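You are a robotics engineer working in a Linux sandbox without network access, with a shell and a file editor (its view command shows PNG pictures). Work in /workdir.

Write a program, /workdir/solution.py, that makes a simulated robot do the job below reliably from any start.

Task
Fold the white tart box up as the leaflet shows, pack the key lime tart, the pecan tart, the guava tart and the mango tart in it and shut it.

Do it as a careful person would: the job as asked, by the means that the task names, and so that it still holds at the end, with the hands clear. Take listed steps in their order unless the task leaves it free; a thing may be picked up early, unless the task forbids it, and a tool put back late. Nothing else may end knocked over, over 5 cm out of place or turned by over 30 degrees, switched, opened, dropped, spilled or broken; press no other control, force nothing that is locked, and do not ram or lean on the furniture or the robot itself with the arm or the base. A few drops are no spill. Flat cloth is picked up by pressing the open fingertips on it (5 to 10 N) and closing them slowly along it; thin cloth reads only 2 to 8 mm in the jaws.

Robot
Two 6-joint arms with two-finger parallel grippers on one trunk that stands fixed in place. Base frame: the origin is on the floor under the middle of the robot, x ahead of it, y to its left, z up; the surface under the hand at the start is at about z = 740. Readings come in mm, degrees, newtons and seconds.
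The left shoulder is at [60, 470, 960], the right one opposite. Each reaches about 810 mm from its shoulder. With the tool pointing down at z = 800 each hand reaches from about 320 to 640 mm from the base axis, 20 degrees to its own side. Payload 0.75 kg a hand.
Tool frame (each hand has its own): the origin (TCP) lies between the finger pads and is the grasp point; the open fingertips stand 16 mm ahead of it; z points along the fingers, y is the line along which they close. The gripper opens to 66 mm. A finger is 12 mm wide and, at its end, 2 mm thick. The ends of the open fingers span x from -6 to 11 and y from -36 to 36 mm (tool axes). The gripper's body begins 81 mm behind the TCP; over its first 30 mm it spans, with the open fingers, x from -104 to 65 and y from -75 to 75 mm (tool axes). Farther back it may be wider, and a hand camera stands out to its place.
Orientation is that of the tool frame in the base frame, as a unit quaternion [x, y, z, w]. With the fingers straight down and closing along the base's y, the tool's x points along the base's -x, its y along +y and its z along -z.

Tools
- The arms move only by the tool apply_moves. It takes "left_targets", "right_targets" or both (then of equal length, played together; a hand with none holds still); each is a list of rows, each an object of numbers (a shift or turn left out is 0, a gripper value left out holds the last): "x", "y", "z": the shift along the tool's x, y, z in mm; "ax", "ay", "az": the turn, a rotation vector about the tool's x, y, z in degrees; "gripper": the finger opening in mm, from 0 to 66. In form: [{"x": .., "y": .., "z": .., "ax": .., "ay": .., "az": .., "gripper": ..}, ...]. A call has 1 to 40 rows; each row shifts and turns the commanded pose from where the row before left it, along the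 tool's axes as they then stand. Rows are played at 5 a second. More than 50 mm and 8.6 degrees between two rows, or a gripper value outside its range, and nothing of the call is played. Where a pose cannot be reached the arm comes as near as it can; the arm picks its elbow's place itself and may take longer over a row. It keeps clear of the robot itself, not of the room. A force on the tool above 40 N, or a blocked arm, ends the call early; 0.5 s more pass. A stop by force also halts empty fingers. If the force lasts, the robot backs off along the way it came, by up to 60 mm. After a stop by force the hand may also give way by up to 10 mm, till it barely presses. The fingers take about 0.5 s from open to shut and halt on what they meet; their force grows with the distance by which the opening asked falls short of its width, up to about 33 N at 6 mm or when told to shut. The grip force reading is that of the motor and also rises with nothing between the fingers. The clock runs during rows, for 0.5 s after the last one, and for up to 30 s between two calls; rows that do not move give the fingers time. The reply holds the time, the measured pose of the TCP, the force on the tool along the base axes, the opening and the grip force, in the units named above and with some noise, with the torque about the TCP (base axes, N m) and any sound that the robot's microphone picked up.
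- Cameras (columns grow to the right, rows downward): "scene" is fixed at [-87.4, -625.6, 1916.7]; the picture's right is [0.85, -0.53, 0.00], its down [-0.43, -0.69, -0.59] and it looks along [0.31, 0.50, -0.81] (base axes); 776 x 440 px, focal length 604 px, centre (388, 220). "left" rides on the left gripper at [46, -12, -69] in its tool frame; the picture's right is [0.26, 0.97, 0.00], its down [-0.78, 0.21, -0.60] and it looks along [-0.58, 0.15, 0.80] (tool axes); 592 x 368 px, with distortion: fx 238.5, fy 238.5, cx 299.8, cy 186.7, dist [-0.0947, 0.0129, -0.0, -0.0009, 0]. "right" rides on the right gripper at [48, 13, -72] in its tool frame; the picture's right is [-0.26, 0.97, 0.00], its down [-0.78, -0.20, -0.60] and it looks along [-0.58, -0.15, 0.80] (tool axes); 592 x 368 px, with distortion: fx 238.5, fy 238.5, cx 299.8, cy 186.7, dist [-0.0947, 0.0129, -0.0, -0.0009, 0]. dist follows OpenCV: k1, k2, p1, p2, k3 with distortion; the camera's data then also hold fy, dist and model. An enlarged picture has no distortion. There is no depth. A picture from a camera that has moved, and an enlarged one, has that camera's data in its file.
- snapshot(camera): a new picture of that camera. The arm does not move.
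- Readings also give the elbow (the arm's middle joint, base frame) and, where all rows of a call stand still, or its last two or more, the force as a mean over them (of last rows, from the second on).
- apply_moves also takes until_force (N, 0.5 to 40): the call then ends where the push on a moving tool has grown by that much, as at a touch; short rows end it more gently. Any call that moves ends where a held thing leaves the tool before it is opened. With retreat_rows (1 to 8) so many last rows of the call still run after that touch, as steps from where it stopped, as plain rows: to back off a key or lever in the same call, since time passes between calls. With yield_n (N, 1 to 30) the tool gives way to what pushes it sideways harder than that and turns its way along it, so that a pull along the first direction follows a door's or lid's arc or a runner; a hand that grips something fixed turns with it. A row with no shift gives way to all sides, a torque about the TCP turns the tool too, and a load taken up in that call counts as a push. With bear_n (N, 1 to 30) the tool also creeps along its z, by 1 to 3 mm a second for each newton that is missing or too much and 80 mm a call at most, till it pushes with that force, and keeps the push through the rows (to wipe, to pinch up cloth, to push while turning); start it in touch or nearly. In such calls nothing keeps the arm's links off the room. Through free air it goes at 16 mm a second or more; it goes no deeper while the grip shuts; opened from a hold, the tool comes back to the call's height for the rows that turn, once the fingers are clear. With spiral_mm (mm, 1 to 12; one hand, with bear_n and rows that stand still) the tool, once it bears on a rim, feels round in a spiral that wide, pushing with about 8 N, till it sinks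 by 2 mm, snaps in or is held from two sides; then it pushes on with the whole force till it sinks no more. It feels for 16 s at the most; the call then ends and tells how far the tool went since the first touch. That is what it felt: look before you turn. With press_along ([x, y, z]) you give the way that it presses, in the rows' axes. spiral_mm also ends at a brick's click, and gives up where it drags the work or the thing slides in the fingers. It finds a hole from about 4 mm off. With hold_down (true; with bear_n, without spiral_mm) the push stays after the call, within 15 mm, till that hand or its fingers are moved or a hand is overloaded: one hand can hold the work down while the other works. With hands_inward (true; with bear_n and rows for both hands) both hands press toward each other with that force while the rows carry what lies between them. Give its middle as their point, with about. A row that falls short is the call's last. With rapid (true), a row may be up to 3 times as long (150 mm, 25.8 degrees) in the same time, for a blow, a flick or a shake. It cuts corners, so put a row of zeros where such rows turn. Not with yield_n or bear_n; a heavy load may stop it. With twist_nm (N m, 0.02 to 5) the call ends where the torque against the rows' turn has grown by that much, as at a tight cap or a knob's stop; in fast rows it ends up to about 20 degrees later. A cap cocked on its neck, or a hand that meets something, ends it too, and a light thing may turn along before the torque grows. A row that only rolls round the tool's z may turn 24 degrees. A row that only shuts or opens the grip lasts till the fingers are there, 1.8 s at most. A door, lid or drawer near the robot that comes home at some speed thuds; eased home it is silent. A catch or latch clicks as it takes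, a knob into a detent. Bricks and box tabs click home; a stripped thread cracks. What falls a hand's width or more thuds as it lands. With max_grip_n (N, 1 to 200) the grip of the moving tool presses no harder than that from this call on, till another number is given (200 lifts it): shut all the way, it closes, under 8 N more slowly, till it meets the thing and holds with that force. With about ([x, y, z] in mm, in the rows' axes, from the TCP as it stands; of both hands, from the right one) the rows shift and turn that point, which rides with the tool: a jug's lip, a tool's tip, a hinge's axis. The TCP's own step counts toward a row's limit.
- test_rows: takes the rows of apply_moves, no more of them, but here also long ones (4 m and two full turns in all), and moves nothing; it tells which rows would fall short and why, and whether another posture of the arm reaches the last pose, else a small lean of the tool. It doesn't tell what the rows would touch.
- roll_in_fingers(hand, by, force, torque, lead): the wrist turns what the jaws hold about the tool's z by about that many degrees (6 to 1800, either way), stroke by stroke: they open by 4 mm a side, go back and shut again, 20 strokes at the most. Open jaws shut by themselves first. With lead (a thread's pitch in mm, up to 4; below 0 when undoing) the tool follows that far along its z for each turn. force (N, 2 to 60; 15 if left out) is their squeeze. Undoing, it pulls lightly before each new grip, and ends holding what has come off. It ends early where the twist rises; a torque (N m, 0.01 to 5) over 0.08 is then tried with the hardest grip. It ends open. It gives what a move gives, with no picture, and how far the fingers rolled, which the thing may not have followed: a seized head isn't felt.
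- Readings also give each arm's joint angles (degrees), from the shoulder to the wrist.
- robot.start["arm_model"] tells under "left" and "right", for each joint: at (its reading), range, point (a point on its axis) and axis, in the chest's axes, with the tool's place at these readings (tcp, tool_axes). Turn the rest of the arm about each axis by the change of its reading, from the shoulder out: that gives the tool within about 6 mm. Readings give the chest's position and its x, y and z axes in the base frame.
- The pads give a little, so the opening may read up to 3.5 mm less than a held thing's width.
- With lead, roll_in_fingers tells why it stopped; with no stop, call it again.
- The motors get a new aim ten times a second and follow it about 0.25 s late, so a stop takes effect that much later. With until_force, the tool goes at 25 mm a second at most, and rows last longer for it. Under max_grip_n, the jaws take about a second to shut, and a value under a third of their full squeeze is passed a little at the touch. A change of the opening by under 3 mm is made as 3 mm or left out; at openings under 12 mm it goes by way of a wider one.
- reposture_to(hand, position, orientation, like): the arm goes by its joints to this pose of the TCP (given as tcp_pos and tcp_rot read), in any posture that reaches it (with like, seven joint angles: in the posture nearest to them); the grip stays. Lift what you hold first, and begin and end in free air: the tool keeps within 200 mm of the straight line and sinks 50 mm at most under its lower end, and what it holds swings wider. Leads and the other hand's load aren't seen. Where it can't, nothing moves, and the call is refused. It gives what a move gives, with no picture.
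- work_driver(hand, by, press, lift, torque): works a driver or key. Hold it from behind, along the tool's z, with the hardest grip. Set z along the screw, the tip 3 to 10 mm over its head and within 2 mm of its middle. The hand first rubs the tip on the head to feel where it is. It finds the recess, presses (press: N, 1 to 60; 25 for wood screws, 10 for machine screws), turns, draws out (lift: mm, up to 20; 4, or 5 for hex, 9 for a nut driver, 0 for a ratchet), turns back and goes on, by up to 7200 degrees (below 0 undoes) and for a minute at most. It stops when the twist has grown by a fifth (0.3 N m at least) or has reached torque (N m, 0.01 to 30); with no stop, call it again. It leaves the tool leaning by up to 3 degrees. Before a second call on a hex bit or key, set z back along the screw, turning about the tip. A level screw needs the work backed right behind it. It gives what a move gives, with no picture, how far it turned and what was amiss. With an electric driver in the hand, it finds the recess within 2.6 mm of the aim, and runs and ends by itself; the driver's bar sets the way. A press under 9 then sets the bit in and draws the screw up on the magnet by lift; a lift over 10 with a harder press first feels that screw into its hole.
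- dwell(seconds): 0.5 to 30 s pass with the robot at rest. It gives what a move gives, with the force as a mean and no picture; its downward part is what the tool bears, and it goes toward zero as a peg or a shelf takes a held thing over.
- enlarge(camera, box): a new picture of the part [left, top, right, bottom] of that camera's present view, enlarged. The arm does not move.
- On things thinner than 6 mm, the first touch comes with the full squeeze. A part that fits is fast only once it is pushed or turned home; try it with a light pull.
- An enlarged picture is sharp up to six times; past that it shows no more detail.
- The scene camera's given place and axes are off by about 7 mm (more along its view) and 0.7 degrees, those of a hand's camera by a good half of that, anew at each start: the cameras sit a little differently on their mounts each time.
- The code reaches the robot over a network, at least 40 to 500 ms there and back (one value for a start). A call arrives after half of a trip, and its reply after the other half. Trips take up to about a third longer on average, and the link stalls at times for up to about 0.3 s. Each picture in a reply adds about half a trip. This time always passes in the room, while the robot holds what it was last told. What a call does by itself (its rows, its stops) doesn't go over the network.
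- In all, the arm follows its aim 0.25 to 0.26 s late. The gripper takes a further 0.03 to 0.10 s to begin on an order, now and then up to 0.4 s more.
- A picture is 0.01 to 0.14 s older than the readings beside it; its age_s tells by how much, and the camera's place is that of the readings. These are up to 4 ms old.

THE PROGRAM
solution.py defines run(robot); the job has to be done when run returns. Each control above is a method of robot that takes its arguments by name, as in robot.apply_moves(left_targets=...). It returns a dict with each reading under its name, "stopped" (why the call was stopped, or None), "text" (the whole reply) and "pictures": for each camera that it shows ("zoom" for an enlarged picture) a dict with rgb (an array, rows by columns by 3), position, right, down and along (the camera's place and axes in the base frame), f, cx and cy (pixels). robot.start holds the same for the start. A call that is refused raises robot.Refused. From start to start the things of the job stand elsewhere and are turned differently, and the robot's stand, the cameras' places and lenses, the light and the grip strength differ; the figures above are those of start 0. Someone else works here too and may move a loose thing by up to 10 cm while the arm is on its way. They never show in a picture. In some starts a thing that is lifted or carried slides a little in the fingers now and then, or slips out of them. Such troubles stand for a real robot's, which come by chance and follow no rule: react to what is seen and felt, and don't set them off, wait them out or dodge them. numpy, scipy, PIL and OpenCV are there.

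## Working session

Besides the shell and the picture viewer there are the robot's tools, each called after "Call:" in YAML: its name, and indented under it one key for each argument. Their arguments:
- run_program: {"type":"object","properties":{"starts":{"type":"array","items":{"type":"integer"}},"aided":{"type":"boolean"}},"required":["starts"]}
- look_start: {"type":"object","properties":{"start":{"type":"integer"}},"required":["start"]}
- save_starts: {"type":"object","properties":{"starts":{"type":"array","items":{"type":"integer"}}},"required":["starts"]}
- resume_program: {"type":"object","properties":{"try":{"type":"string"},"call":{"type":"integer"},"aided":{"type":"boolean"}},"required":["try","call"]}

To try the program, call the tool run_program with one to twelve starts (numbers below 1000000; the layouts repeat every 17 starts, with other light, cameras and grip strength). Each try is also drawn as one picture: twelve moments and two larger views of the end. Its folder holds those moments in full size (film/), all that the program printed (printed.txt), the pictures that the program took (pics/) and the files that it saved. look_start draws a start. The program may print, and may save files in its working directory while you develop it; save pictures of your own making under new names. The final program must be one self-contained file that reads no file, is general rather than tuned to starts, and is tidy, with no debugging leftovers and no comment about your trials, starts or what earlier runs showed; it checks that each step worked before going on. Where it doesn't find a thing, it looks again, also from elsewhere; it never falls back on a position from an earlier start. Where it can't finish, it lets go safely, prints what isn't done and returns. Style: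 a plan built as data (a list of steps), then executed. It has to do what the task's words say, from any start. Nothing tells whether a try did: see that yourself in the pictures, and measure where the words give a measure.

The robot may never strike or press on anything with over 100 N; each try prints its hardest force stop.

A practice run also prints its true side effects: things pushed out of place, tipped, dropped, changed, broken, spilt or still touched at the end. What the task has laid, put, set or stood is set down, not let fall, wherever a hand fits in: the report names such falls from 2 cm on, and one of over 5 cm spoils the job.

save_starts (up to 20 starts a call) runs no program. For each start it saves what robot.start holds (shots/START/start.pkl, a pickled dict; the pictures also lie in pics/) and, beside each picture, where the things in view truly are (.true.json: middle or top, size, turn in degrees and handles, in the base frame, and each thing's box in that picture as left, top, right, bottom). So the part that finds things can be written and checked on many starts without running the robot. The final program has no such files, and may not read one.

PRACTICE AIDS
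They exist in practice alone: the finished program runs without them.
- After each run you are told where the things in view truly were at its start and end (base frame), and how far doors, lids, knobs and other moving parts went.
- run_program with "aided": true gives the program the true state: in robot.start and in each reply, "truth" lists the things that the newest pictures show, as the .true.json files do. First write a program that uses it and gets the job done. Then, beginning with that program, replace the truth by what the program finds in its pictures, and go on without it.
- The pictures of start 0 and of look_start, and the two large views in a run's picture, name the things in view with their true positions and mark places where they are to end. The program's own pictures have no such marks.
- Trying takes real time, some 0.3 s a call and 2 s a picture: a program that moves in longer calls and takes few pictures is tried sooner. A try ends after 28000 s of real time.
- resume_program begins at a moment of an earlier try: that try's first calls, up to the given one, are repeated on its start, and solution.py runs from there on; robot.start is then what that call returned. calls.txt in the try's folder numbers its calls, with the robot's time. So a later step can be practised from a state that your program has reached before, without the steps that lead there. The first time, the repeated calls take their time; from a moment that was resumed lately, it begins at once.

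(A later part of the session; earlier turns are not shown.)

```bash
cd /workdir; cat src/a_kin.py
```

```text
"""Folds the tart box, packs the four tarts in it and shuts it.

The hand cameras fit a hinged model of the card to its edges; the flat blank also serves to calibrate both arms.
The job is the list PLAN at the end. Each step builds a script of moves in the box's own axes, has the box put where
that script fits, plays it and is checked by camera. Units: mm, degrees, newtons.
"""
import contextlib
import copy
import functools
import itertools
import re
from collections import namedtuple

import cv2
import numpy as np
from scipy.spatial.transform import Rotation

SIDES = ('left', 'right')
X, Y, Z = np.eye(3)
TABLE = 740.
TIP = 16.


class Trouble(Exception):
    """A step didn't go as planned."""


class Unreachable(Trouble):
    pass


class Slipped(Trouble):
    pass


class Moved(Trouble):
    pass


# ---------------------------------------------------------------- geometry

def unit(v):
    v = np.asarray(v, float)
    return v / np.linalg.norm(v)


def cs(degrees):
    return np.cos(np.radians(degrees)), np.sin(np.radians(degrees))


def wrap(degrees, period=360):
    return (degrees + period / 2) % period - period / 2


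def rot(axis, degrees):
    (x, y, z), (c, s) = unit(axis), cs(degrees)
    d = 1 - c
    return np.array([[c + d * x * x, d * x * y - s * z, d * x * z + s * y],
                     [d * x * y + s * z, c + d * y * y, d * y * z - s * x],
                     [d * x * z - s * y, d * y * z + s * x, c + d * z * z]])


def rotvec(R):
    return np.degrees(Rotation.from_matrix(R).as_rotvec())


def turn(v):
    return cv2.Rodrigues(np.radians(np.asarray(v, float)))[0]


def frame(z, y):
    z = unit(z)
    y = unit(np.asarray(y, float) - z * (z @ y))
    return np.column_stack([np.cross(y, z), y, z])


def leaning(lean_x, lean_y, closing):
    """A tool whose fingers point so many degrees from straight down toward x and y."""
    lean = np.hypot(lean_x, lean_y)
    c, s = cs(lean)
    return frame(np.r_[np.array([lean_x, lean_y]) * s / max(lean, 1e-9), -c], closing)


def placed(state):
    """Turn and origin of a thing that lies on the table at state's x, y and yaw."""
    return rot(Z, state['yaw']), np.array([state['x'], state['y'], TABLE])


def spot(state):
    return np.array([state['x'], state['y']])


@functools.lru_cache(maxsize=None)
def edge_points(boxes):
    """Points along the edges of some boxes."""
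    out = []
    for low, high in np.frombuffer(boxes).reshape(-1, 2, 3):
        for k in range(3):
            axes = [(a, b) for a, b in zip(low, high)]
            axes[k] = np.linspace(low[k], high[k], int((high[k] - low[k]) / 20) + 2)
            out += itertools.product(*axes)
    return np.unique(out, axis=0)


class Solid(namedtuple('Solid', 'R origin boxes')):
    """Boxes, each a low and a high corner, in axes of their own."""

    def points(self):
        return edge_points(self.boxes.tobytes()) @ self.R.T + self.origin

    def distance(self, points):
        local = (points - self.origin) @ self.R
        d = np.abs(local[:, None] - self.boxes.mean(1)) - (self.boxes[:, 1] - self.boxes[:, 0]) / 2
        return (np.linalg.norm(np.maximum(d, 0), axis=2) + np.minimum(d.max(2), 0)).min()

    def blocks(self, eye, rays):
        start, rays = (eye - self.origin) @ self.R, rays @ self.R
        ends = (self.boxes - start)[None] / np.where(rays == 0, 1e-9, rays)[:, None, None]
        enter, leave = ends.min(2).max(2), ends.max(2).min(2)
        return ((enter < leave) & (enter > 0)).any(1)


def solid(R, origin, *boxes):
    return Solid(R, np.asarray(origin, float), np.array(boxes, float))


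def gap(some, others):
    """The least distance between two groups of solids."""
    points = [np.concatenate([s.points() for s in group]) for group in (others, some)]
    return min(s.distance(p) for group, p in zip((some, others), points) for s in group)


# ---------------------------------------------------------------- the arms

SHOULDER = np.array([60., -470, 960])
UPPER, FORE, WRIST = np.array([60., 0, 300]), 300., 199.8
LIMITS = np.array([[-175, 175], [-104, 70], [2, 178], [-175, 175], [-105, 126], [-175, 175]], float)
UNWOUND = np.array([0, 0, 90, 0, 60, 0.])
REACH = 596.
STRAIGHT = np.array([[0, 0, 1.], [0, 1, 0], [-1, 0, 0]])
MIRROR = np.diag([1., -1, 1])
PLATE = solid(np.eye(3), (0, 0, 0), ((-240, -640, 833), (163, 640, 890)))
SAG = np.array([0, -0.125, -0.05, 0, 0, 0])
FRICTION = np.array([0.16, 1.05, 0.38, 0.13, 0.14, 0.17])
STIFFNESS = np.array([130, 190, 280, 60, 130, 30.])


def links(side, q):
    """Tool pose, joint axes and points on them; the left arm is the mirror image of the right."""
    R1 = rot(Z, q[0])
    elbow = SHOULDER + R1 @ rot(Y, q[1]) @ UPPER
    R3 = R1 @ rot(Y, q[1] + q[2] - 90)
    wrist = elbow + R3[:, 0] * FORE
    R4 = R3 @ rot(X, q[3])
    R6 = R4 @ rot(Y, q[4]) @ rot(X, q[5])
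    p, R = wrist + R6[:, 0] * WRIST, R6 @ STRAIGHT
    axes = np.array([Z, R1[:, 1], R1[:, 1], R3[:, 0], R4[:, 1], R6[:, 0]])
    points = np.array([SHOULDER, SHOULDER, elbow, wrist, wrist, wrist])
    if side == 'left':
        return MIRROR @ p, MIRROR @ R @ MIRROR, -axes @ MIRROR, points @ MIRROR
    return p, R, axes, points


def forward(side, q):
    return links(side, q)[:2]


def inverse(side, p, R, near):
    if side == 'left':
        p, R = MIRROR @ p, MIRROR @ R @ MIRROR
    R6 = R @ STRAIGHT.T
    w = p - R6[:, 0] * WRIST - SHOULDER
    d, upper = np.linalg.norm(w), np.linalg.norm(UPPER)
    if not 100 < d < upper + FORE - 0.5:
        raise Unreachable(f'the {side} hand cannot reach that far')
    rise = np.degrees(np.arcsin(w[2] / d))
    a = np.degrees(np.arccos((upper ** 2 + d * d - FORE ** 2) / (2 * upper * d)))
    b = np.degrees(np.arccos((FORE ** 2 + d * d - upper ** 2) / (2 * FORE * d)))
    q1 = np.degrees(np.arctan2(w[1], w[0]))
    q2 = 90 - rise - a - np.degrees(np.arctan2(UPPER[0], UPPER[2]))
    M = (rot(Z, q1) @ rot(Y, b - rise)).T @ R6
    wrist = np.degrees([np.arctan2(M[1, 0], -M[2, 0]), np.arccos(np.clip(M[0, 0], -1, 1)), np.arctan2(M[0, 1], M[0, 2])])
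    q = np.r_[q1, q2, b - rise + 90 - q2, wrist]
    both = [near + wrap(v - near) for v in (q, q + [0, 0, 0, 180, -2 * q[4], 180])]
    return min(both, key=lambda v: np.abs(v - near).sum())


def spare_turn(q):
    """How far the joints are from their limits, and the wrist from straight."""
    return min((q - LIMITS[:, 0]).min(), (LIMITS[:, 1] - q).min(), q[4])


def hand_solid(side, tip, R, width):
    s, w = (-1 if side == 'left' else 1), round(width / 2)
    boxes = [((-36, -50, -112), (36, 50, -81)), ((-20, -75, -112), (20, 75, -81)), ((-104, -25, -130), (-30, 25, -85)),
             ((36, 13 * s - 14, -88), (65, 13 * s + 14, -58)), ((-38, -32, -230), (32, 32, -112))]
    for z0, z1, x0, x1, thick in ((6, 16, -5, 10, 6), (-10, 6, -8, 13, 13), (-30, -10, -12, 16, 21), (-81, -30, -20, 22, 38)):
        boxes += [((x0, w, z0), (x1, w + thick, z1)), ((x0, -w - thick, z0), (x1, -w, z1))]
    return solid(R, tip - TIP * R[:, 2], *boxes)


Aim = namedtuple('Aim', 'tip R grip push', defaults=(None, np.zeros(3)))


class Arm:
    """One arm. It tracks its commanded pose and leads it ahead of the wanted one against weight, friction and load."""

    def __init__(self, side, start):
        self.side = side
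        self.shoulder = MIRROR @ SHOULDER if side == 'left' else SHOULDER
        self.errors = np.zeros(17)  # joint offsets, shift of the arm, shift and turn of the camera on its mount, tilt of the arm
        self.read(start)
        camera = start['pictures'][side]
        self.mount = self.R_read.T @ (camera['position'] - self.p_read), self.R_read.T @ camera_axes(camera)
        self.q, self.push = self.q_read, np.zeros(3)
        self.way, self.friction = np.array([0, 0.35, 0, 0, 0, 0]), FRICTION.copy()
        self.doubt = np.array([np.diag([f * f, f * f / 9]) for f in FRICTION])
        self.command = forward(side, self.q + self.lead(self.q, self.way, self.push))

    def read(self, reply):
        s = self.side
        self.p_read, self.R_read = np.array(reply[s + '_tcp_pos'], float), Rotation.from_quat(reply[s + '_tcp_rot']).as_matrix()
        self.q_read = self.finer(np.array(reply[s + '_joint angles'], float)[[0, 1, 3, 4, 5, 6]], self.p_read, self.R_read)
        self.width = reply[s + '_width']

    def finer(self, q, p, R):
        """The joint angles that go with a pose, which is read more finely than they are."""
        try:
            fine = inverse(self.side, p, R, q)
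        except Unreachable:
            return q
        return fine if np.abs(fine - q).max() < 1 else q

    def seat(self, errors):
        """The turn and shift that take the arm from where it is said to be mounted to where it is."""
        tilt = turn((errors[15], errors[16], 0))
        return tilt, self.shoulder + errors[6:9] - tilt @ self.shoulder

    def tip(self, q=None, errors=None):
        e = self.errors if errors is None else errors
        (p, R), (tilt, shift) = forward(self.side, (self.q if q is None else q) + e[:6]), self.seat(e)
        return tilt @ (p + TIP * R[:, 2]) + shift, tilt @ R

    def camera(self, q, errors=None):
        e = self.errors if errors is None else errors
        (tip, R), (place, axes) = self.tip(q, e), self.mount
        return tip + R @ (place + axes @ e[9:12] - TIP * Z), R @ turn(e[12:15]) @ axes

    def solve(self, aim, near=UNWOUND):
        offsets, (tilt, shift) = self.errors[:6], self.seat(self.errors)
        return inverse(self.side, (aim.tip - TIP * aim.R[:, 2] - shift) @ tilt, tilt.T @ aim.R, near + offsets) - offsets

    def joints(self, aim, near=UNWOUND):
        q = self.solve(aim, near)
        if np.any(q < LIMITS[:, 0] + 2) or np.any(q > LIMITS[:, 1] - 2):
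            raise Unreachable(f'a joint of the {self.side} arm would pass its limit')
        return q

    def spare_reach(self, aim):
        far = np.linalg.norm(aim.tip - (TIP + WRIST) * aim.R[:, 2] - self.shoulder - self.errors[6:9])
        return min(REACH - far, far - 150)

    def easy_poses(self, aims):
        """The joint angles of those aims that the arm takes with some way to spare."""
        poses = [self.solve(aim) for aim in aims if self.spare_reach(aim) > 10]
        return [q for q in poses if spare_turn(q) > 10]

    def solids(self, q=None, width=None):
        q = self.q if q is None else q
        elbow, wrist = links(self.side, q)[3][2:4]
        forearm = solid(frame(wrist - elbow, np.cross(Z, wrist - elbow)), elbow, ((-32, -32, -30), (32, 32, FORE + 30)))
        return [hand_solid(self.side, *self.tip(q), self.width if width is None else width), forearm]

    def lead(self, q, way, push):
        p, R, axes, points = links(self.side, q)
        weight = np.zeros(6)
        for last, mass, centre in ((2, 0.8, points[1:3].mean(0)), (4, 0.9, points[2:4].mean(0)), (6, 1., points[3] + R[:, 2] * 80)):
            weight[:last] += (axes * np.cross(centre - points, -Z * mass * 9.81e-3)).sum(1)[:last]
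        friction = self.friction + [0, 0.07 * (weight[1] - 7.3), 0, 0, 0, 0]
        load = np.cross(axes, p + TIP * R[:, 2] - points) @ push / 1000
        return SAG * weight + friction * way + np.degrees(load / STIFFNESS)

    def path(self, aims, step, spin):
        """Fills in one aim a row."""
        (tip, R), push, out = self.tip(), self.push, []
        for aim in aims:
            shift, v, more = aim.tip - tip, rotvec(R.T @ aim.R), aim.push - push
            n = max(1, int(np.ceil(max(np.linalg.norm(shift) / step, np.linalg.norm(v) / spin, np.linalg.norm(more) / 4) - 1e-6)))
            out += [Aim(tip + shift * k / n, R @ turn(v * k / n), aim.grip, push + more * k / n) for k in range(1, n + 1)]
            tip, R, push = aim.tip, aim.R, aim.push
        return out

    def rows(self, path):
        """The rows of a path, each with the state that it leaves the arm in."""
        q, way, (p, R), out = self.q, self.way, self.command, []
        for aim in path:
            new = self.joints(aim, q)
            q, way = new, np.clip(way + (new - q) / 0.06, -1, 1)
            p1, R1 = forward(self.side, q + self.lead(q, way, aim.push))
            row = dict(zip(('x', 'y', 'z', 'ax', 'ay', 'az'), map(float, np.r_[R.T @ (p1 - p), rotvec(R.T @ R1)])))
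            if aim.grip is not None:
                row['gripper'] = float(aim.grip)
            p, R = p1, R1
            out.append((row, (q, way, aim.push, (p, R))))
        return out

    def learn(self):
        """After a move through free air, shares each joint's miss between its command and its friction (a Kalman step)."""
        H = np.column_stack([np.ones(6), -self.way])
        self.doubt[:, 0, 0] += (0.15 * FRICTION) ** 2
        spread = np.einsum('jab,jb->ja', self.doubt, H)
        gain = spread * ((np.abs(self.way) > 0.99) / ((spread * H).sum(1) + (0.1 * FRICTION + 0.04) ** 2))[:, None]
        self.doubt -= gain[:, :, None] * spread[:, None]
        change = gain * np.clip(self.q_read - self.q, -1.5, 1.5)[:, None]
        self.friction = np.clip(self.friction + change[:, 1], 0.3 * FRICTION, 2 * FRICTION)
        self.command = forward(self.side, inverse(self.side, *self.command, self.q) + change[:, 0])

    def reset(self):
        """A stop makes the measured pose the commanded one, and the arm then hangs a little below that."""
        self.push = np.zeros(3)
        self.command = forward(self.side, self.q_read + self.lead(self.q_read, np.zeros(6), self.push))
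        self.doubt[:, 0, 0] += (0.3 * FRICTION) ** 2

    def take_up(self):
        """Goes on from where the arm has got to, when that is not where it was sent."""
        self.q, self.push = self.q_read, np.zeros(3)
        self.command = forward(self.side, self.q + self.lead(self.q, self.way, self.push))
        self.doubt[:, 0, 0] += (0.3 * FRICTION) ** 2


class Rig:
    """Both arms and their cameras."""

    def __init__(self, robot):
        self.robot = robot
        self.arms = {side: Arm(side, robot.start) for side in SIDES}
        self.clicks = 0

    def call(self, name, **arguments):
        try:
            reply = getattr(self.robot, name)(**arguments)
        except self.robot.Refused as refusal:
            for arm in self.arms.values():
                arm.take_up()
            raise Trouble(f'refused: {refusal}')
        if 'left_tcp_pos' in reply:
            for arm in self.arms.values():
                arm.read(reply)
        self.clicks += ' '.join(re.findall(r'heard:.*', reply.get('text') or '')).count('click')
        return reply

    def go(self, aims, step=25., spin=5., free=False, carrying=False, squeeze=None):
        """Plays a list of aims for one hand or for each of both. Fingers that lose touch count only when carrying."""
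        options = {} if squeeze is None else {'max_grip_n': squeeze}
        for slower in 0.7 ** np.arange(6):
            paths = {side: self.arms[side].path(some, step * slower, spin * slower) for side, some in aims.items()}
            count = max(map(len, paths.values()))
            paths = {side: path + path[-1:] * (count - len(path)) for side, path in paths.items()}
            rows = {side: self.arms[side].rows(path) for side, path in paths.items()}
            sizes = np.array([list(row.values())[:6] for some in rows.values() for row, _ in some]).reshape(-1, 2, 3)
            if np.all(np.linalg.norm(sizes, axis=2) < (49, 8.4)):
                break
        played, shortfall = 0, {side: np.zeros(2) for side in aims}
        while played < count:
            targets = {side + '_targets': [row for row, _ in some[played:played + 40]] for side, some in rows.items()}
            reply = self.call('apply_moves', **targets, **options)
            short = re.findall(r'(left|right) hand out of reach(.*)', reply['text'])
            last_row = re.search(r'row (\d+)', reply['stopped'] or ' '.join(line for _, line in short))
            played = min(played + (max(int(last_row.group(1)), 1) if last_row else 40), count)
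            for side, some in rows.items():
                arm = self.arms[side]
                arm.q, arm.way, arm.push, arm.command = some[played - 1][1]
            if reply['stopped']:
                return self.after_stop(reply['stopped'], {side: path[played - 1:] for side, path in paths.items()}, free, carrying)
            for side, line in short:
                shortfall[side] += np.array(re.findall(r'short by ([\d.]+) mm and ([\d.]+)', line) or [(8, 0)], float).max(0)
                if np.any(shortfall[side] > (18, 8)):
                    self.arms[side].take_up()
                    raise Unreachable(f'the {side} hand fell short')
        for side in aims if free else ():
            if shortfall[side].any():
                self.arms[side].take_up()
            else:
                self.arms[side].learn()

    def after_stop(self, why, rest, free, carrying):
        pressing = {side: [Aim(*arm.tip(), push=arm.push)] for side, arm in self.arms.items() if side not in rest and arm.push.any()}
        for arm in self.arms.values():
            arm.reset()
        lost_touch = 'left the tool' in why
        if lost_touch and not carrying:
            if pressing:
                self.go(pressing)
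            return self.go(rest, 45, 8, free)
        for arm in self.arms.values():
            arm.q = arm.q_read
        raise (Slipped if lost_touch else Trouble)(why)

    def stay(self, side, rows, grip=None, **options):
        arm = self.arms[side]
        self.go({side: [Aim(*arm.tip(), grip, arm.push)] * rows}, **options)

    def settle(self, side, aim, within=1.2, **options):
        """Goes to an aim through free air and makes up for what the arm falls short of it."""
        arm = self.arms[side]
        self.go({side: [aim]}, free=True, **options)
        for _ in range(2):
            if np.linalg.norm(arm.tip(arm.q_read)[0] - aim.tip) > within:
                arm.q = arm.q_read
                self.go({side: [aim] * 2}, free=True, **options)

    def other(self, side):
        return self.arms[SIDES[side == 'left']]

    def view(self, camera, in_the_way=()):
        picture, in_the_way = self.call('snapshot', camera=camera)['pictures'][camera], [PLATE, *in_the_way]
        if camera not in SIDES:
            return View(picture, (np.array(picture['position']), camera_axes(picture)), in_the_way)
        arm, other = self.arms[camera], self.other(camera)
        R = camera_axes(picture) @ arm.mount[1].T
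        q = arm.finer(arm.q_read, picture['position'] - R @ arm.mount[0], R)
        return View(picture, arm.camera(q), in_the_way + arm.solids(q)[:1] + other.solids(other.q_read), camera, q)
```

```bash
cd /workdir; cat src/b_vision.py
```

```text
# ---------------------------------------------------------------- pictures

def camera_axes(picture):
    return turn(rotvec(np.column_stack([picture[k] for k in ('right', 'down', 'along')])))


# What makes a thing stand out from its surroundings, given red, green and blue.
FEATURES = {'card': lambda r, g, b: (g + b - r) / 2,
            'paper': lambda r, g, b: np.minimum(g, b) - 2 * np.maximum(b - r - 10, 0) - np.maximum(r - g, 0),
            'pastry': lambda r, g, b: g - b,
            'not table': lambda r, g, b: 100 * np.clip(1 - (r - g) / (0.35 * r + 10), 0, 1)}
FLOOR = 12.
DIRECTIONS = 16


class View:
    """A picture, the pose of its camera, and which of its pixels the robot leaves open."""

    def __init__(self, picture, pose, in_the_way, side=None, q=None):
        self.rgb = np.asarray(picture['rgb'], np.float32)
        (self.p, self.R), self.side, self.q = pose, side, q
        self.f = np.array([picture['f'], picture.get('fy', picture['f'])], float)
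        self.c = np.array([picture['cx'], picture['cy']], float) - 0.5
        self.dist = np.array(picture.get('dist', np.zeros(5)), float)
        self.maps = {}
        height, width = self.rgb.shape[:2]
        grid = np.stack(np.meshgrid(np.arange(2, width, 4.), np.arange(2, height, 4.)), -1)
        rays = self.rays(grid.reshape(-1, 2))
        hidden = np.any([s.blocks(self.p, rays) for s in in_the_way], 0).reshape(grid.shape[:2]).astype(np.uint8)
        self.open = 1 - cv2.resize(cv2.dilate(hidden, np.ones((3, 3))), (width, height), interpolation=cv2.INTER_NEAREST)
        self.open[:4] = self.open[-4:] = self.open[:, :4] = self.open[:, -4:] = 0

    def pixels(self, local):
        z = np.maximum(local[..., 2], 1e-3)
        x, y = local[..., 0] / z, local[..., 1] / z
        k1, k2, p1, p2, k3 = self.dist
        r = np.minimum(x * x + y * y, 6.)
        bent = [x * k + 2 * p1 * x * y + p2 * (r + 2 * x * x), y * k + p1 * (r + 2 * y * y) + 2 * p2 * x * y]
        return np.stack(bent, -1) * self.f + self.c

    def project(self, points, pose=None):
        p, R = pose or (self.p, self.R)
        return self.pixels((points - p) @ R)

    def edges(self, points, tangents, pose=None):
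        """Where an outline that runs anticlockwise lies in the picture, and its outward normals there."""
        uv = self.project(points, pose)
        t = self.project(points + tangents, pose) - uv
        return uv, t[..., ::-1] * [-1, 1] / (np.linalg.norm(t, axis=-1, keepdims=True) + 1e-9)

    def rays(self, uv):
        guess = np.clip((uv - self.c) / self.f, -3, 3)
        for _ in range(8):
            local = np.column_stack([guess, np.ones(len(guess))])
            guess = np.clip(guess + (uv - self.pixels(local)) / self.f, -3, 3)
        return local @ self.R.T

    def cells(self, uv):
        height, width = self.open.shape
        return np.clip(uv[..., 1] + 0.5, 0, height - 1).astype(int), np.clip(uv[..., 0] + 0.5, 0, width - 1).astype(int)

    def shows(self, uv):
        return self.open[self.cells(uv)] > 0

    def feature(self, name):
        if name not in self.maps:
            self.maps[name] = np.maximum(FEATURES[name](*cv2.split(cv2.GaussianBlur(self.rgb, (0, 0), 0.6))), 0)
        return self.maps[name]

    def votes(self, name, radius):
        """For each direction and pixel: how much it speaks for an edge there, within a radius, where the feature ends."""
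        if (name, radius) not in self.maps:
            F = self.feature(name)
            gx, gy = cv2.Sobel(F, cv2.CV_32F, 1, 0) / 8, cv2.Sobel(F, cv2.CV_32F, 0, 1) / 8
            drop = 3 * np.hypot(gx, gy) / (cv2.dilate(F, np.ones((5, 5))) + FLOOR)
            strength = np.clip((drop - 0.25) / 0.3, 0, 1) * self.open
            heading = np.degrees(np.arctan2(-gy, -gx))
            disc = cv2.getStructuringElement(cv2.MORPH_ELLIPSE, (2 * radius + 1,) * 2)
            maps = [cv2.dilate(strength * (np.abs(wrap(heading - k * 360 / DIRECTIONS)) < 24), disc) for k in range(DIRECTIONS)]
            self.maps[name, radius] = np.array([(cv2.GaussianBlur(m, (0, 0), 0.6 * radius) - 0.35) * self.open for m in maps], np.float16)
        return self.maps[name, radius]

    def score(self, name, radius, points, tangents):
        uv, n = self.edges(points, tangents)
        k = np.rint(np.arctan2(n[..., 1], n[..., 0]) * DIRECTIONS / (2 * np.pi)).astype(int) % DIRECTIONS
        return self.votes(name, radius)[(k,) + self.cells(uv)].sum(-1, dtype=float)

    def match(self, name, uv, normals, reach):
        """Searches along each normal for the place where the feature ends: whether it is there, and the place."""
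        s = np.arange(-reach - 3, reach + 3.01, 0.5)
        line = np.clip(uv[:, None] + normals[:, None] * s[:, None], -99, 9999).astype(np.float32)
        F = cv2.remap(self.feature(name), line[..., 0], line[..., 1], cv2.INTER_LINEAR)
        k, rows = np.arange(6, len(s) - 6), np.arange(len(uv))[:, None]
        drop = (F[:, k - 3] - F[:, k + 3]) * self.shows(line[:, k])
        relative = drop / (F[:, k - 3] + FLOOR)
        best = (np.sqrt(np.maximum(drop * relative, 0)) * (relative > 0.3) * (1 - 0.5 * np.abs(s[k]) / reach)).argmax(1)
        near = k[best][:, None] + np.arange(-4, 5)
        weight = np.maximum(F[rows, near - 1] - F[rows, near + 1], 0) ** 2 + 1e-9
        offset = (weight * s[near]).sum(1) / weight.sum(1)
        return relative[rows[:, 0], best] > 0.3, uv + normals * offset[:, None]


# ---------------------------------------------------------------- the things

def along_outline(corners, spacing):
    """Evenly spaced points on a closed outline, with its direction at each."""
    corners, points, tangents = np.array(corners, float), [], []
    for a, b in zip(corners, np.roll(corners, -1, 0)):
        count = int(round(np.linalg.norm(b - a) / spacing))
        points += [a + (b - a) * (k + 0.5) / count for k in range(count)]
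        tangents += [unit(b - a)] * count
    return np.array(points), np.array(tangents)


class Outline:
    """A rigid thing, known by an outline that runs anticlockwise as the cameras see it."""

    def __init__(self, feature, corners, spacing):
        self.feature = feature
        self.points, self.tangents = along_outline(corners, spacing)

    def choose(self, view, state):
        return np.arange(len(self.points))

    def place(self, state, chosen):
        R, origin = placed(state)
        return self.points[chosen] @ R.T + origin, self.tangents[chosen] @ R.T


TART = Outline('pastry', [(24.6 * cs(a)[0], 24.6 * cs(a)[1], 22) for a in range(0, 360, 10)], 4)
TIN = Outline('not table', [(85, -85, 5), (85, 85, 5), (-85, 85, 5), (-85, -85, 5)], 8)
LEAFLET = Outline('paper', [(0, 212, 1), (0, -212, 1), (146, -212, 267), (146, 212, 267)], 10)


def leaflet_solids(state):
    R, origin = placed(state)
    return [solid(R @ rot(Y, 28.7), origin, ((0, -213, 0), (170, 213, 305)))]


def tin_solids(state):
    return [solid(*placed(state), ((-85, -85, -60), (85, 85, 8)), ((-68, -68, 0), (68, 68, 25)))]


CARD = 3.
TABLE_EDGE = (180, 240)  # the least and greatest x at which the table may begin
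TABLE_END = 700.  # it reaches at least this far to the left


def box_panels():
    """name: (parent, a point on the crease, its axis, outline), in the flat blank's axes: x across, y toward the lid."""
    def both(*half):
        return list(half) + [(-x, y) for x, y in half[::-1]]
    panels = {'base': (None, None, None, both((91.4, -83.2), (91.4, 79.8))),
              'front': ('base', (0, -83.2), -X, both((92.6, -136.2), (92.6, -83.2))),
              'rim': ('front', (0, -136.2), -X, both((88.4, -143.1), (88.4, -136.2))),
              'inner': ('rim', (0, -143.1), -X, both((32.8, -192.7), (34.8, -195.6), (65.8, -195.6), (67.8, -192.7),
                                                     (85.6, -192.7), (88.4, -143.1))),
              'back': ('base', (0, 79.8), X, both((91.2, 79.8), (91.2, 132.9))),
              'lid': ('back', (0, 132.9), X, both((87.3, 132.9), (87.3, 286))),
              'flap': ('lid', (0, 286), X, both((82, 286), (70.3, 331.2)))}
    for s in (1, -1):
        def own(*points):
            return [(s * x, y) for x, y in points[::s]]
        panels['side', s] = ('base', (s * 91.4, 0), -s * Y, own((91.4, -80.2), (144.2, -80.2), (144.2, 76.6), (91.4, 76.6)))
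        panels['ear', s, -1] = (('side', s), (0, -80), -X, own((94.7, -138.7), (132, -138.7), (142, -119), (142, -80), (94.7, -80)))
        panels['ear', s, 1] = (('side', s), (0, 76.4), X, own((94.7, 76.4), (142, 76.4), (142, 116.7), (132.3, 136.7), (94.7, 136.7)))
        panels['wing', s] = ('lid', (s * 86.8, 0), -s * Y, own((86.8, 139.3), (97.7, 142.6), (104.5, 147.5), (114, 159), (122.3, 172),
                                                               (131.1, 188.4), (131.1, 262), (86.8, 278.8)))
    return panels


class Card:
    """The box: panels on creases. Its state holds x, y, yaw and, under each panel's name, the angle of its crease."""
    feature = 'card'

    def __init__(self):
        self.panels = box_panels()
        self.names = list(self.panels)
        self.labels = np.full((1200, 640), -1, np.int16)
        samples = []
        for k, (*_, corners) in enumerate(self.panels.values()):
            cv2.fillPoly(self.labels, [np.rint((np.array(corners) + (160, 220)) * 32).astype(np.int32)], k, shift=4)
            points, tangents = along_outline([c + (0,) for c in corners], 5)
            samples.append((np.full(len(points), k), points, tangents))
        self.panel, self.points, self.tangents = map(np.concatenate, zip(*samples))
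        self.cut = self.label(self.points + 1.2 * np.cross(self.tangents, Z)) < 0

    def label(self, points):
        return self.labels[np.clip(np.rint((points[..., 1] + 220) * 2), 0, 1199).astype(int),
                           np.clip(np.rint((points[..., 0] + 160) * 2), 0, 639).astype(int)]

    def beyond(self, crease):
        """The panels that turn with a crease."""
        out = [crease]
        for name, (parent, *_) in self.panels.items():
            if parent in out:
                out.append(name)
        return out

    def fold(self, state):
        """For each panel, the turn and shift that take it from the flat blank to where it is."""
        out = {'base': placed(state)}
        for name, (parent, point, axis, _) in self.panels.items():
            if parent:
                (R, origin), Q, hinge = out[parent], rot(axis, state.get(name, 0.)), np.r_[point, CARD / 2]
                out[name] = R @ Q, origin + R @ (hinge - Q @ hinge)
        return map(np.array, zip(*out.values()))

    def solids(self, state):
        return [solid(R, origin, (np.r_[np.min(panel[3], 0), 0], np.r_[np.max(panel[3], 0), CARD]))
                for R, origin, panel in zip(*self.fold(state), self.panels.values())]

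    def edge(self, state):
        index = np.arange(0, len(self.points), 2)
        return self.place(state, np.column_stack([index, 0 * index]))[0]

    def choose(self, view, state):
        """The stretches of edge that should stand out in a view: against the table, or by their brown cut."""
        R, origin = self.fold(state)
        eye = np.einsum('kji,kj->ki', R, view.p - origin)
        above = eye[self.panel, 2] > CARD / 2
        chosen = np.column_stack([np.arange(len(above)), above])
        points, tangents = self.place(state, chosen)
        uv, n = view.edges(points, tangents)

        def first_panel(pixels):
            rays = np.einsum('kji,nj->kni', R, view.rays(pixels))
            faces = np.where(eye[:, 2] > CARD / 2, CARD, 0)
            depth = (faces - eye[:, 2])[:, None] / np.where(rays[..., 2] == 0, 1e-9, rays[..., 2])
            hit = (self.label(eye[:, None] + rays * depth[..., None]) == np.arange(len(R))[:, None]) & (depth > 0)
            depth = np.where(hit, depth, np.inf)
            return depth.argmin(0), depth.min(0)
        inside, depth_inside = first_panel(uv - 2 * n)
        depth_outside = first_panel(uv + 4 * n)[1]
        other_face = self.place(state, np.column_stack([chosen[:, 0], ~above]))[0]
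        cut_shows = self.cut & (((view.project(other_face) - uv) * n).sum(1) > 1.5)
        behind = depth_outside > (points - view.p) @ view.R[:, 2] + 6
        rays = points - view.p
        over_table = (points[:, 0] > TABLE_EDGE[0]) & (rays[:, 1] * (view.p[2] - TABLE) < (view.p[1] - TABLE_END) * rays[:, 2])
        stands_out = np.where(np.isinf(depth_outside), over_table, cut_shows & behind)
        return chosen[(inside == self.panel) & np.isfinite(depth_inside) & stands_out]

    def place(self, state, chosen):
        (R, origin), (index, above) = self.fold(state), chosen.T
        k = self.panel[index]
        points = np.einsum('nij,nj->ni', R[k], self.points[index] + np.outer(above, CARD * Z)) + origin[k]
        return points, np.einsum('nij,nj->ni', R[k], self.tangents[index]) * (2 * above - 1)[:, None]

    def among(self, chosen, names):
        return np.isin(self.panel[chosen[:, 0]], [self.names.index(name) for name in names])


BOX = Card()
CREASE_RANGES = {'side': (0, 104), 'ear': (-60, 100), 'front': (0, 100), 'back': (0, 92), 'wing': (0, 112), 'flap': (0, 72)}


# ---------------------------------------------------------------- finding them

def improve(misses, z, noise, rounds):
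    """Gauss-Newton steps toward small misses, of which those far above the noise count little, and small values z."""
    for _ in range(rounds):
        miss = misses(z)
        slopes = np.column_stack([(misses(z + 1e-3 * way) - miss) / 1e-3 for way in np.eye(len(z))])
        weighted = slopes.T / (noise ** 2 + miss ** 2) / 4
        z = z - np.linalg.solve(weighted @ slopes + np.eye(len(z)), weighted @ miss + z)
    return z


def radius_for(view, state, step):
    return int(np.clip(0.6 * step * view.f[0] / np.linalg.norm(view.p - placed(state)[1]) + 1, 2, 12))


def score_places(thing, views, state, spread, step, yaws, most=160):
    """Scores a grid of places round a state: (scores, their x and y, their yaw)."""
    axes = [np.arange(-(reach // step), reach // step + 1) * step for reach in spread]
    places = spot(state) + np.stack(np.meshgrid(*axes), -1).reshape(-1, 2)
    shifts = np.column_stack([places, np.zeros(len(places))])[:, None]
    scores = np.zeros((len(yaws), len(places)))
    for view in views:
        chosen = thing.choose(view, state)
        chosen = chosen[::len(chosen) // most + 1]
        for k, yaw in enumerate(yaws):
            points, tangents = thing.place({**state, 'x': 0, 'y': 0, 'yaw': yaw}, chosen)
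            scores[k] += view.score(thing.feature, radius_for(view, state, step), points + shifts, tangents)
    return scores, places


def search(thing, views, state, spread, step, turns):
    yaws = state['yaw'] + np.asarray(turns, float)
    scores, places = score_places(thing, views, state, spread, step, yaws)
    k, j = np.unravel_index(scores.argmax(), scores.shape)
    return {**state, 'x': places[j, 0], 'y': places[j, 1], 'yaw': wrap(yaws[k])}


def likely_angles(state, crease):
    """The angles to try for a crease. The front wall's rim and inner wall curl alike, and the lid swings with the back wall."""
    if crease == 'lid':
        return [{'back': back, 'lid': lid, 'flap': state['flap'] and (90 if back + lid > 160 else 50)}
                for back in range(3, 94, 5) for lid in range(2, 98, 5)]
    curls = [{'rim': angle, 'inner': angle} for angle in (0, 45, 60, 90)] if crease == 'front' else [{}]
    least, most = CREASE_RANGES[crease if isinstance(crease, str) else crease[0]]
    return [{crease: angle, **curl} for angle in range(least, most + 1, 4) for curl in curls]


def search_crease(views, state, crease):
    panels = BOX.beyond('back' if crease == 'lid' else crease)

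    def score(trial):
        chosen = [BOX.choose(view, trial) for view in views]
        return sum(view.score('card', 3, *BOX.place(trial, some[BOX.among(some, panels)])) for view, some in zip(views, chosen))
    return max(({**state, **angles} for angles in likely_angles(state, crease)), key=score)


Match = namedtuple('Match', 'view chosen found uv normals')
Fit = namedtuple('Fit', 'state share count matches')


def refine(thing, views, state, doubts, slack=(1., 0.2), reaches=(8, 5, 3, 2)):
    """Pulls the outline onto the edges in the pictures. doubts: how far each value may be off; slack: each camera."""
    scale = np.r_[list(doubts.values()), np.tile(np.repeat(slack, 3), len(views))]

    def unpack(z):
        x = z * scale
        poses = [(view.p + e[:3], turn(e[3:]) @ view.R) for view, e in zip(views, x[len(doubts):].reshape(-1, 6))]
        return {**state, **{name: state.get(name, 0.) + change for name, change in zip(doubts, x)}}, poses

    def misses(z):
        now, poses = unpack(z)
        return [((m.view.project(thing.place(now, m.chosen)[0], pose) - m.uv) * m.normals).sum(1) for m, pose in zip(matches, poses)]

    def found_misses(z):
        return np.concatenate([some[m.found] for some, m in zip(misses(z), matches)])

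    z = np.zeros(len(scale))
    for reach in reaches:
        (now, poses), matches = unpack(z), []
        for view, pose in zip(views, poses):
            chosen = thing.choose(view, now)
            uv, normals = view.edges(*thing.place(now, chosen), pose)
            shown = view.shows(uv)
            if shown.any():
                matches.append(Match(view, chosen[shown], *view.match(thing.feature, uv[shown], normals[shown], reach), normals[shown]))
            else:
                matches.append(Match(view, chosen[shown], shown[shown], uv[shown], normals[shown]))
        z = improve(found_misses, z, reach / 4, 3)
    matches = [m._replace(found=m.found & (np.abs(miss) < 1.3)) for m, miss in zip(matches, misses(z))]
    found = np.concatenate([m.found for m in matches])
    return Fit(unpack(z)[0], found.sum() / max(len(found), 1), found.sum(), matches)


def support(fit, panels):
    """How many of the edge points of some panels were found, and what share of those looked for."""
    found = np.concatenate([m.found[BOX.among(m.chosen, panels)] for m in fit.matches])
    return found.sum(), found.sum() / max(len(found), 1)


def match_blank(view, state):
    """The edges of the flat blank against the table, in a view whose pose is only roughly known; None if too few are found."""
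    options = []
    for tilt in itertools.product((0, -4, 4), repeat=2):
        tilted = copy.copy(view)
        tilted.R = view.R @ turn((*tilt, 0))
        rough = search(BOX, [tilted], state, (140, 140), 10, range(-20, 21, 4))
        match = refine(BOX, [tilted], rough, {'x': 10, 'y': 10, 'yaw': 4}, (8, 3), (14, 9, 5, 3, 2)).matches[0]
        on_table = view.feature('not table')[view.cells(match.uv + 3 * match.normals)] < 60
        expected = on_table | (BOX.place(state, match.chosen)[0][:, 0] > TABLE_EDGE[1])
        share, found = (match.found & expected).sum() / max(expected.sum(), 1), match.found & on_table
        if share > 0.75 and found.sum() > 40:
            options.append((found.sum() * share ** 2, match._replace(found=found)))
            if share > 0.9:
                break
    view.maps.clear()
    return max(options, key=lambda option: option[0])[1] if options else None


def find_tarts(view, around, spread):
    """The tarts that a view shows round a place, best first."""
    (scores,), places = score_places(TART, [view], {**around, 'yaw': 0}, spread, 4, [0])
    tarts = []
    while scores.max() > 4 and len(tarts) < 6:
        x, y = places[scores.argmax()]
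        scores[np.linalg.norm(places - (x, y), axis=1) < 38] = 0
        fit = refine(TART, [view], {'x': x, 'y': y, 'yaw': 0}, {'x': 10, 'y': 10}, (0.01, 0.01), (6, 4))
        match = fit.matches[0]
        uv = view.project(TART.place(fit.state, match.chosen)[0])
        on_rim = np.linalg.norm(uv - match.uv, axis=1) < 2.2 * view.f[0] / np.linalg.norm(view.p - placed(fit.state)[1]) + 0.7
        if on_rim.sum() >= 18 and on_rim.mean() > 0.7:
            tarts.append({**fit.state, 'flavour': flavour(view, fit.state), 'seen': on_rim.sum() / len(TART.points)})
    return tarts


def flavour(view, tart):
    """Tells the filling by differences between its colours, which glare leaves alone, measured against the crust's."""
    def colours(radii, z):
        ring = [(r * cs(a)[0], r * cs(a)[1], z) for r in radii for a in range(0, 360, 8)]
        uv = view.project(placed(tart)[1] + np.array(ring))
        return view.rgb[view.cells(uv)][view.shows(uv)]
    filling, crust = colours((11, 13, 15), 21), colours((22,), 23)
    if len(filling) < 20 or len(crust) < 10:
        return None
    red, green, blue = filling.T / max(np.percentile(crust, 60, axis=0) @ (1, 0, -1), 1)
    if np.median(red - green) < 0.19:
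        return 'key lime'
    if np.percentile(green - blue, 25) > 0.35:
        return 'mango'
    return 'guava' if np.percentile(green - blue, 85) > 0.43 else 'pecan'


ERROR_SIZES = np.repeat([3., 15, 3.5, 8, 0.4, 0.5], [6, 3, 2, 1, 3, 2])


def calibrate(arms, sightings):
    """Fits each arm's errors, and the places of the flat blank, to its edges as seen from many poses.

    sightings: for each place where the blank lay, its state and the matches made there.
    Returns the mean miss in each view, in pixels."""
    def unpack(z):
        errors = dict(zip(SIDES, z[:34].reshape(2, 17) * ERROR_SIZES))
        return errors, [{**state, 'x': state['x'] + x, 'y': state['y'] + y, 'yaw': state['yaw'] + yaw}
                        for (state, _), (x, y, yaw) in zip(sightings, z[34:].reshape(-1, 3) * (100, 100, 20))]

    def misses(z):
        (errors, states), out = unpack(z), []
        for state, seen in zip(states, edges):
            R, origin = placed(state)
            for view, points, uv, normals in seen:
                pose = arms[view.side].camera(view.q, errors[view.side])
                out.append(((view.project(points @ R.T + origin, pose) - uv) * normals).sum(1))
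        return out

    edges = [[(m.view, BOX.place({'x': 0, 'y': 0, 'yaw': 0}, m.chosen[m.found])[0] - TABLE * Z, m.uv[m.found], m.normals[m.found])
              for m in matches] for _, matches in sightings]
    z = np.concatenate([arms[side].errors / ERROR_SIZES for side in SIDES] + [np.zeros(3 * len(sightings))])
    z = improve(lambda z: np.concatenate(misses(z)), z, 1.8, 10)
    errors, states = unpack(z)
    for side in SIDES:
        arms[side].errors = errors[side]
    for (state, _), new in zip(sightings, states):
        state.update(new)
    return np.array([np.abs(some).mean() for some in misses(z)])
```

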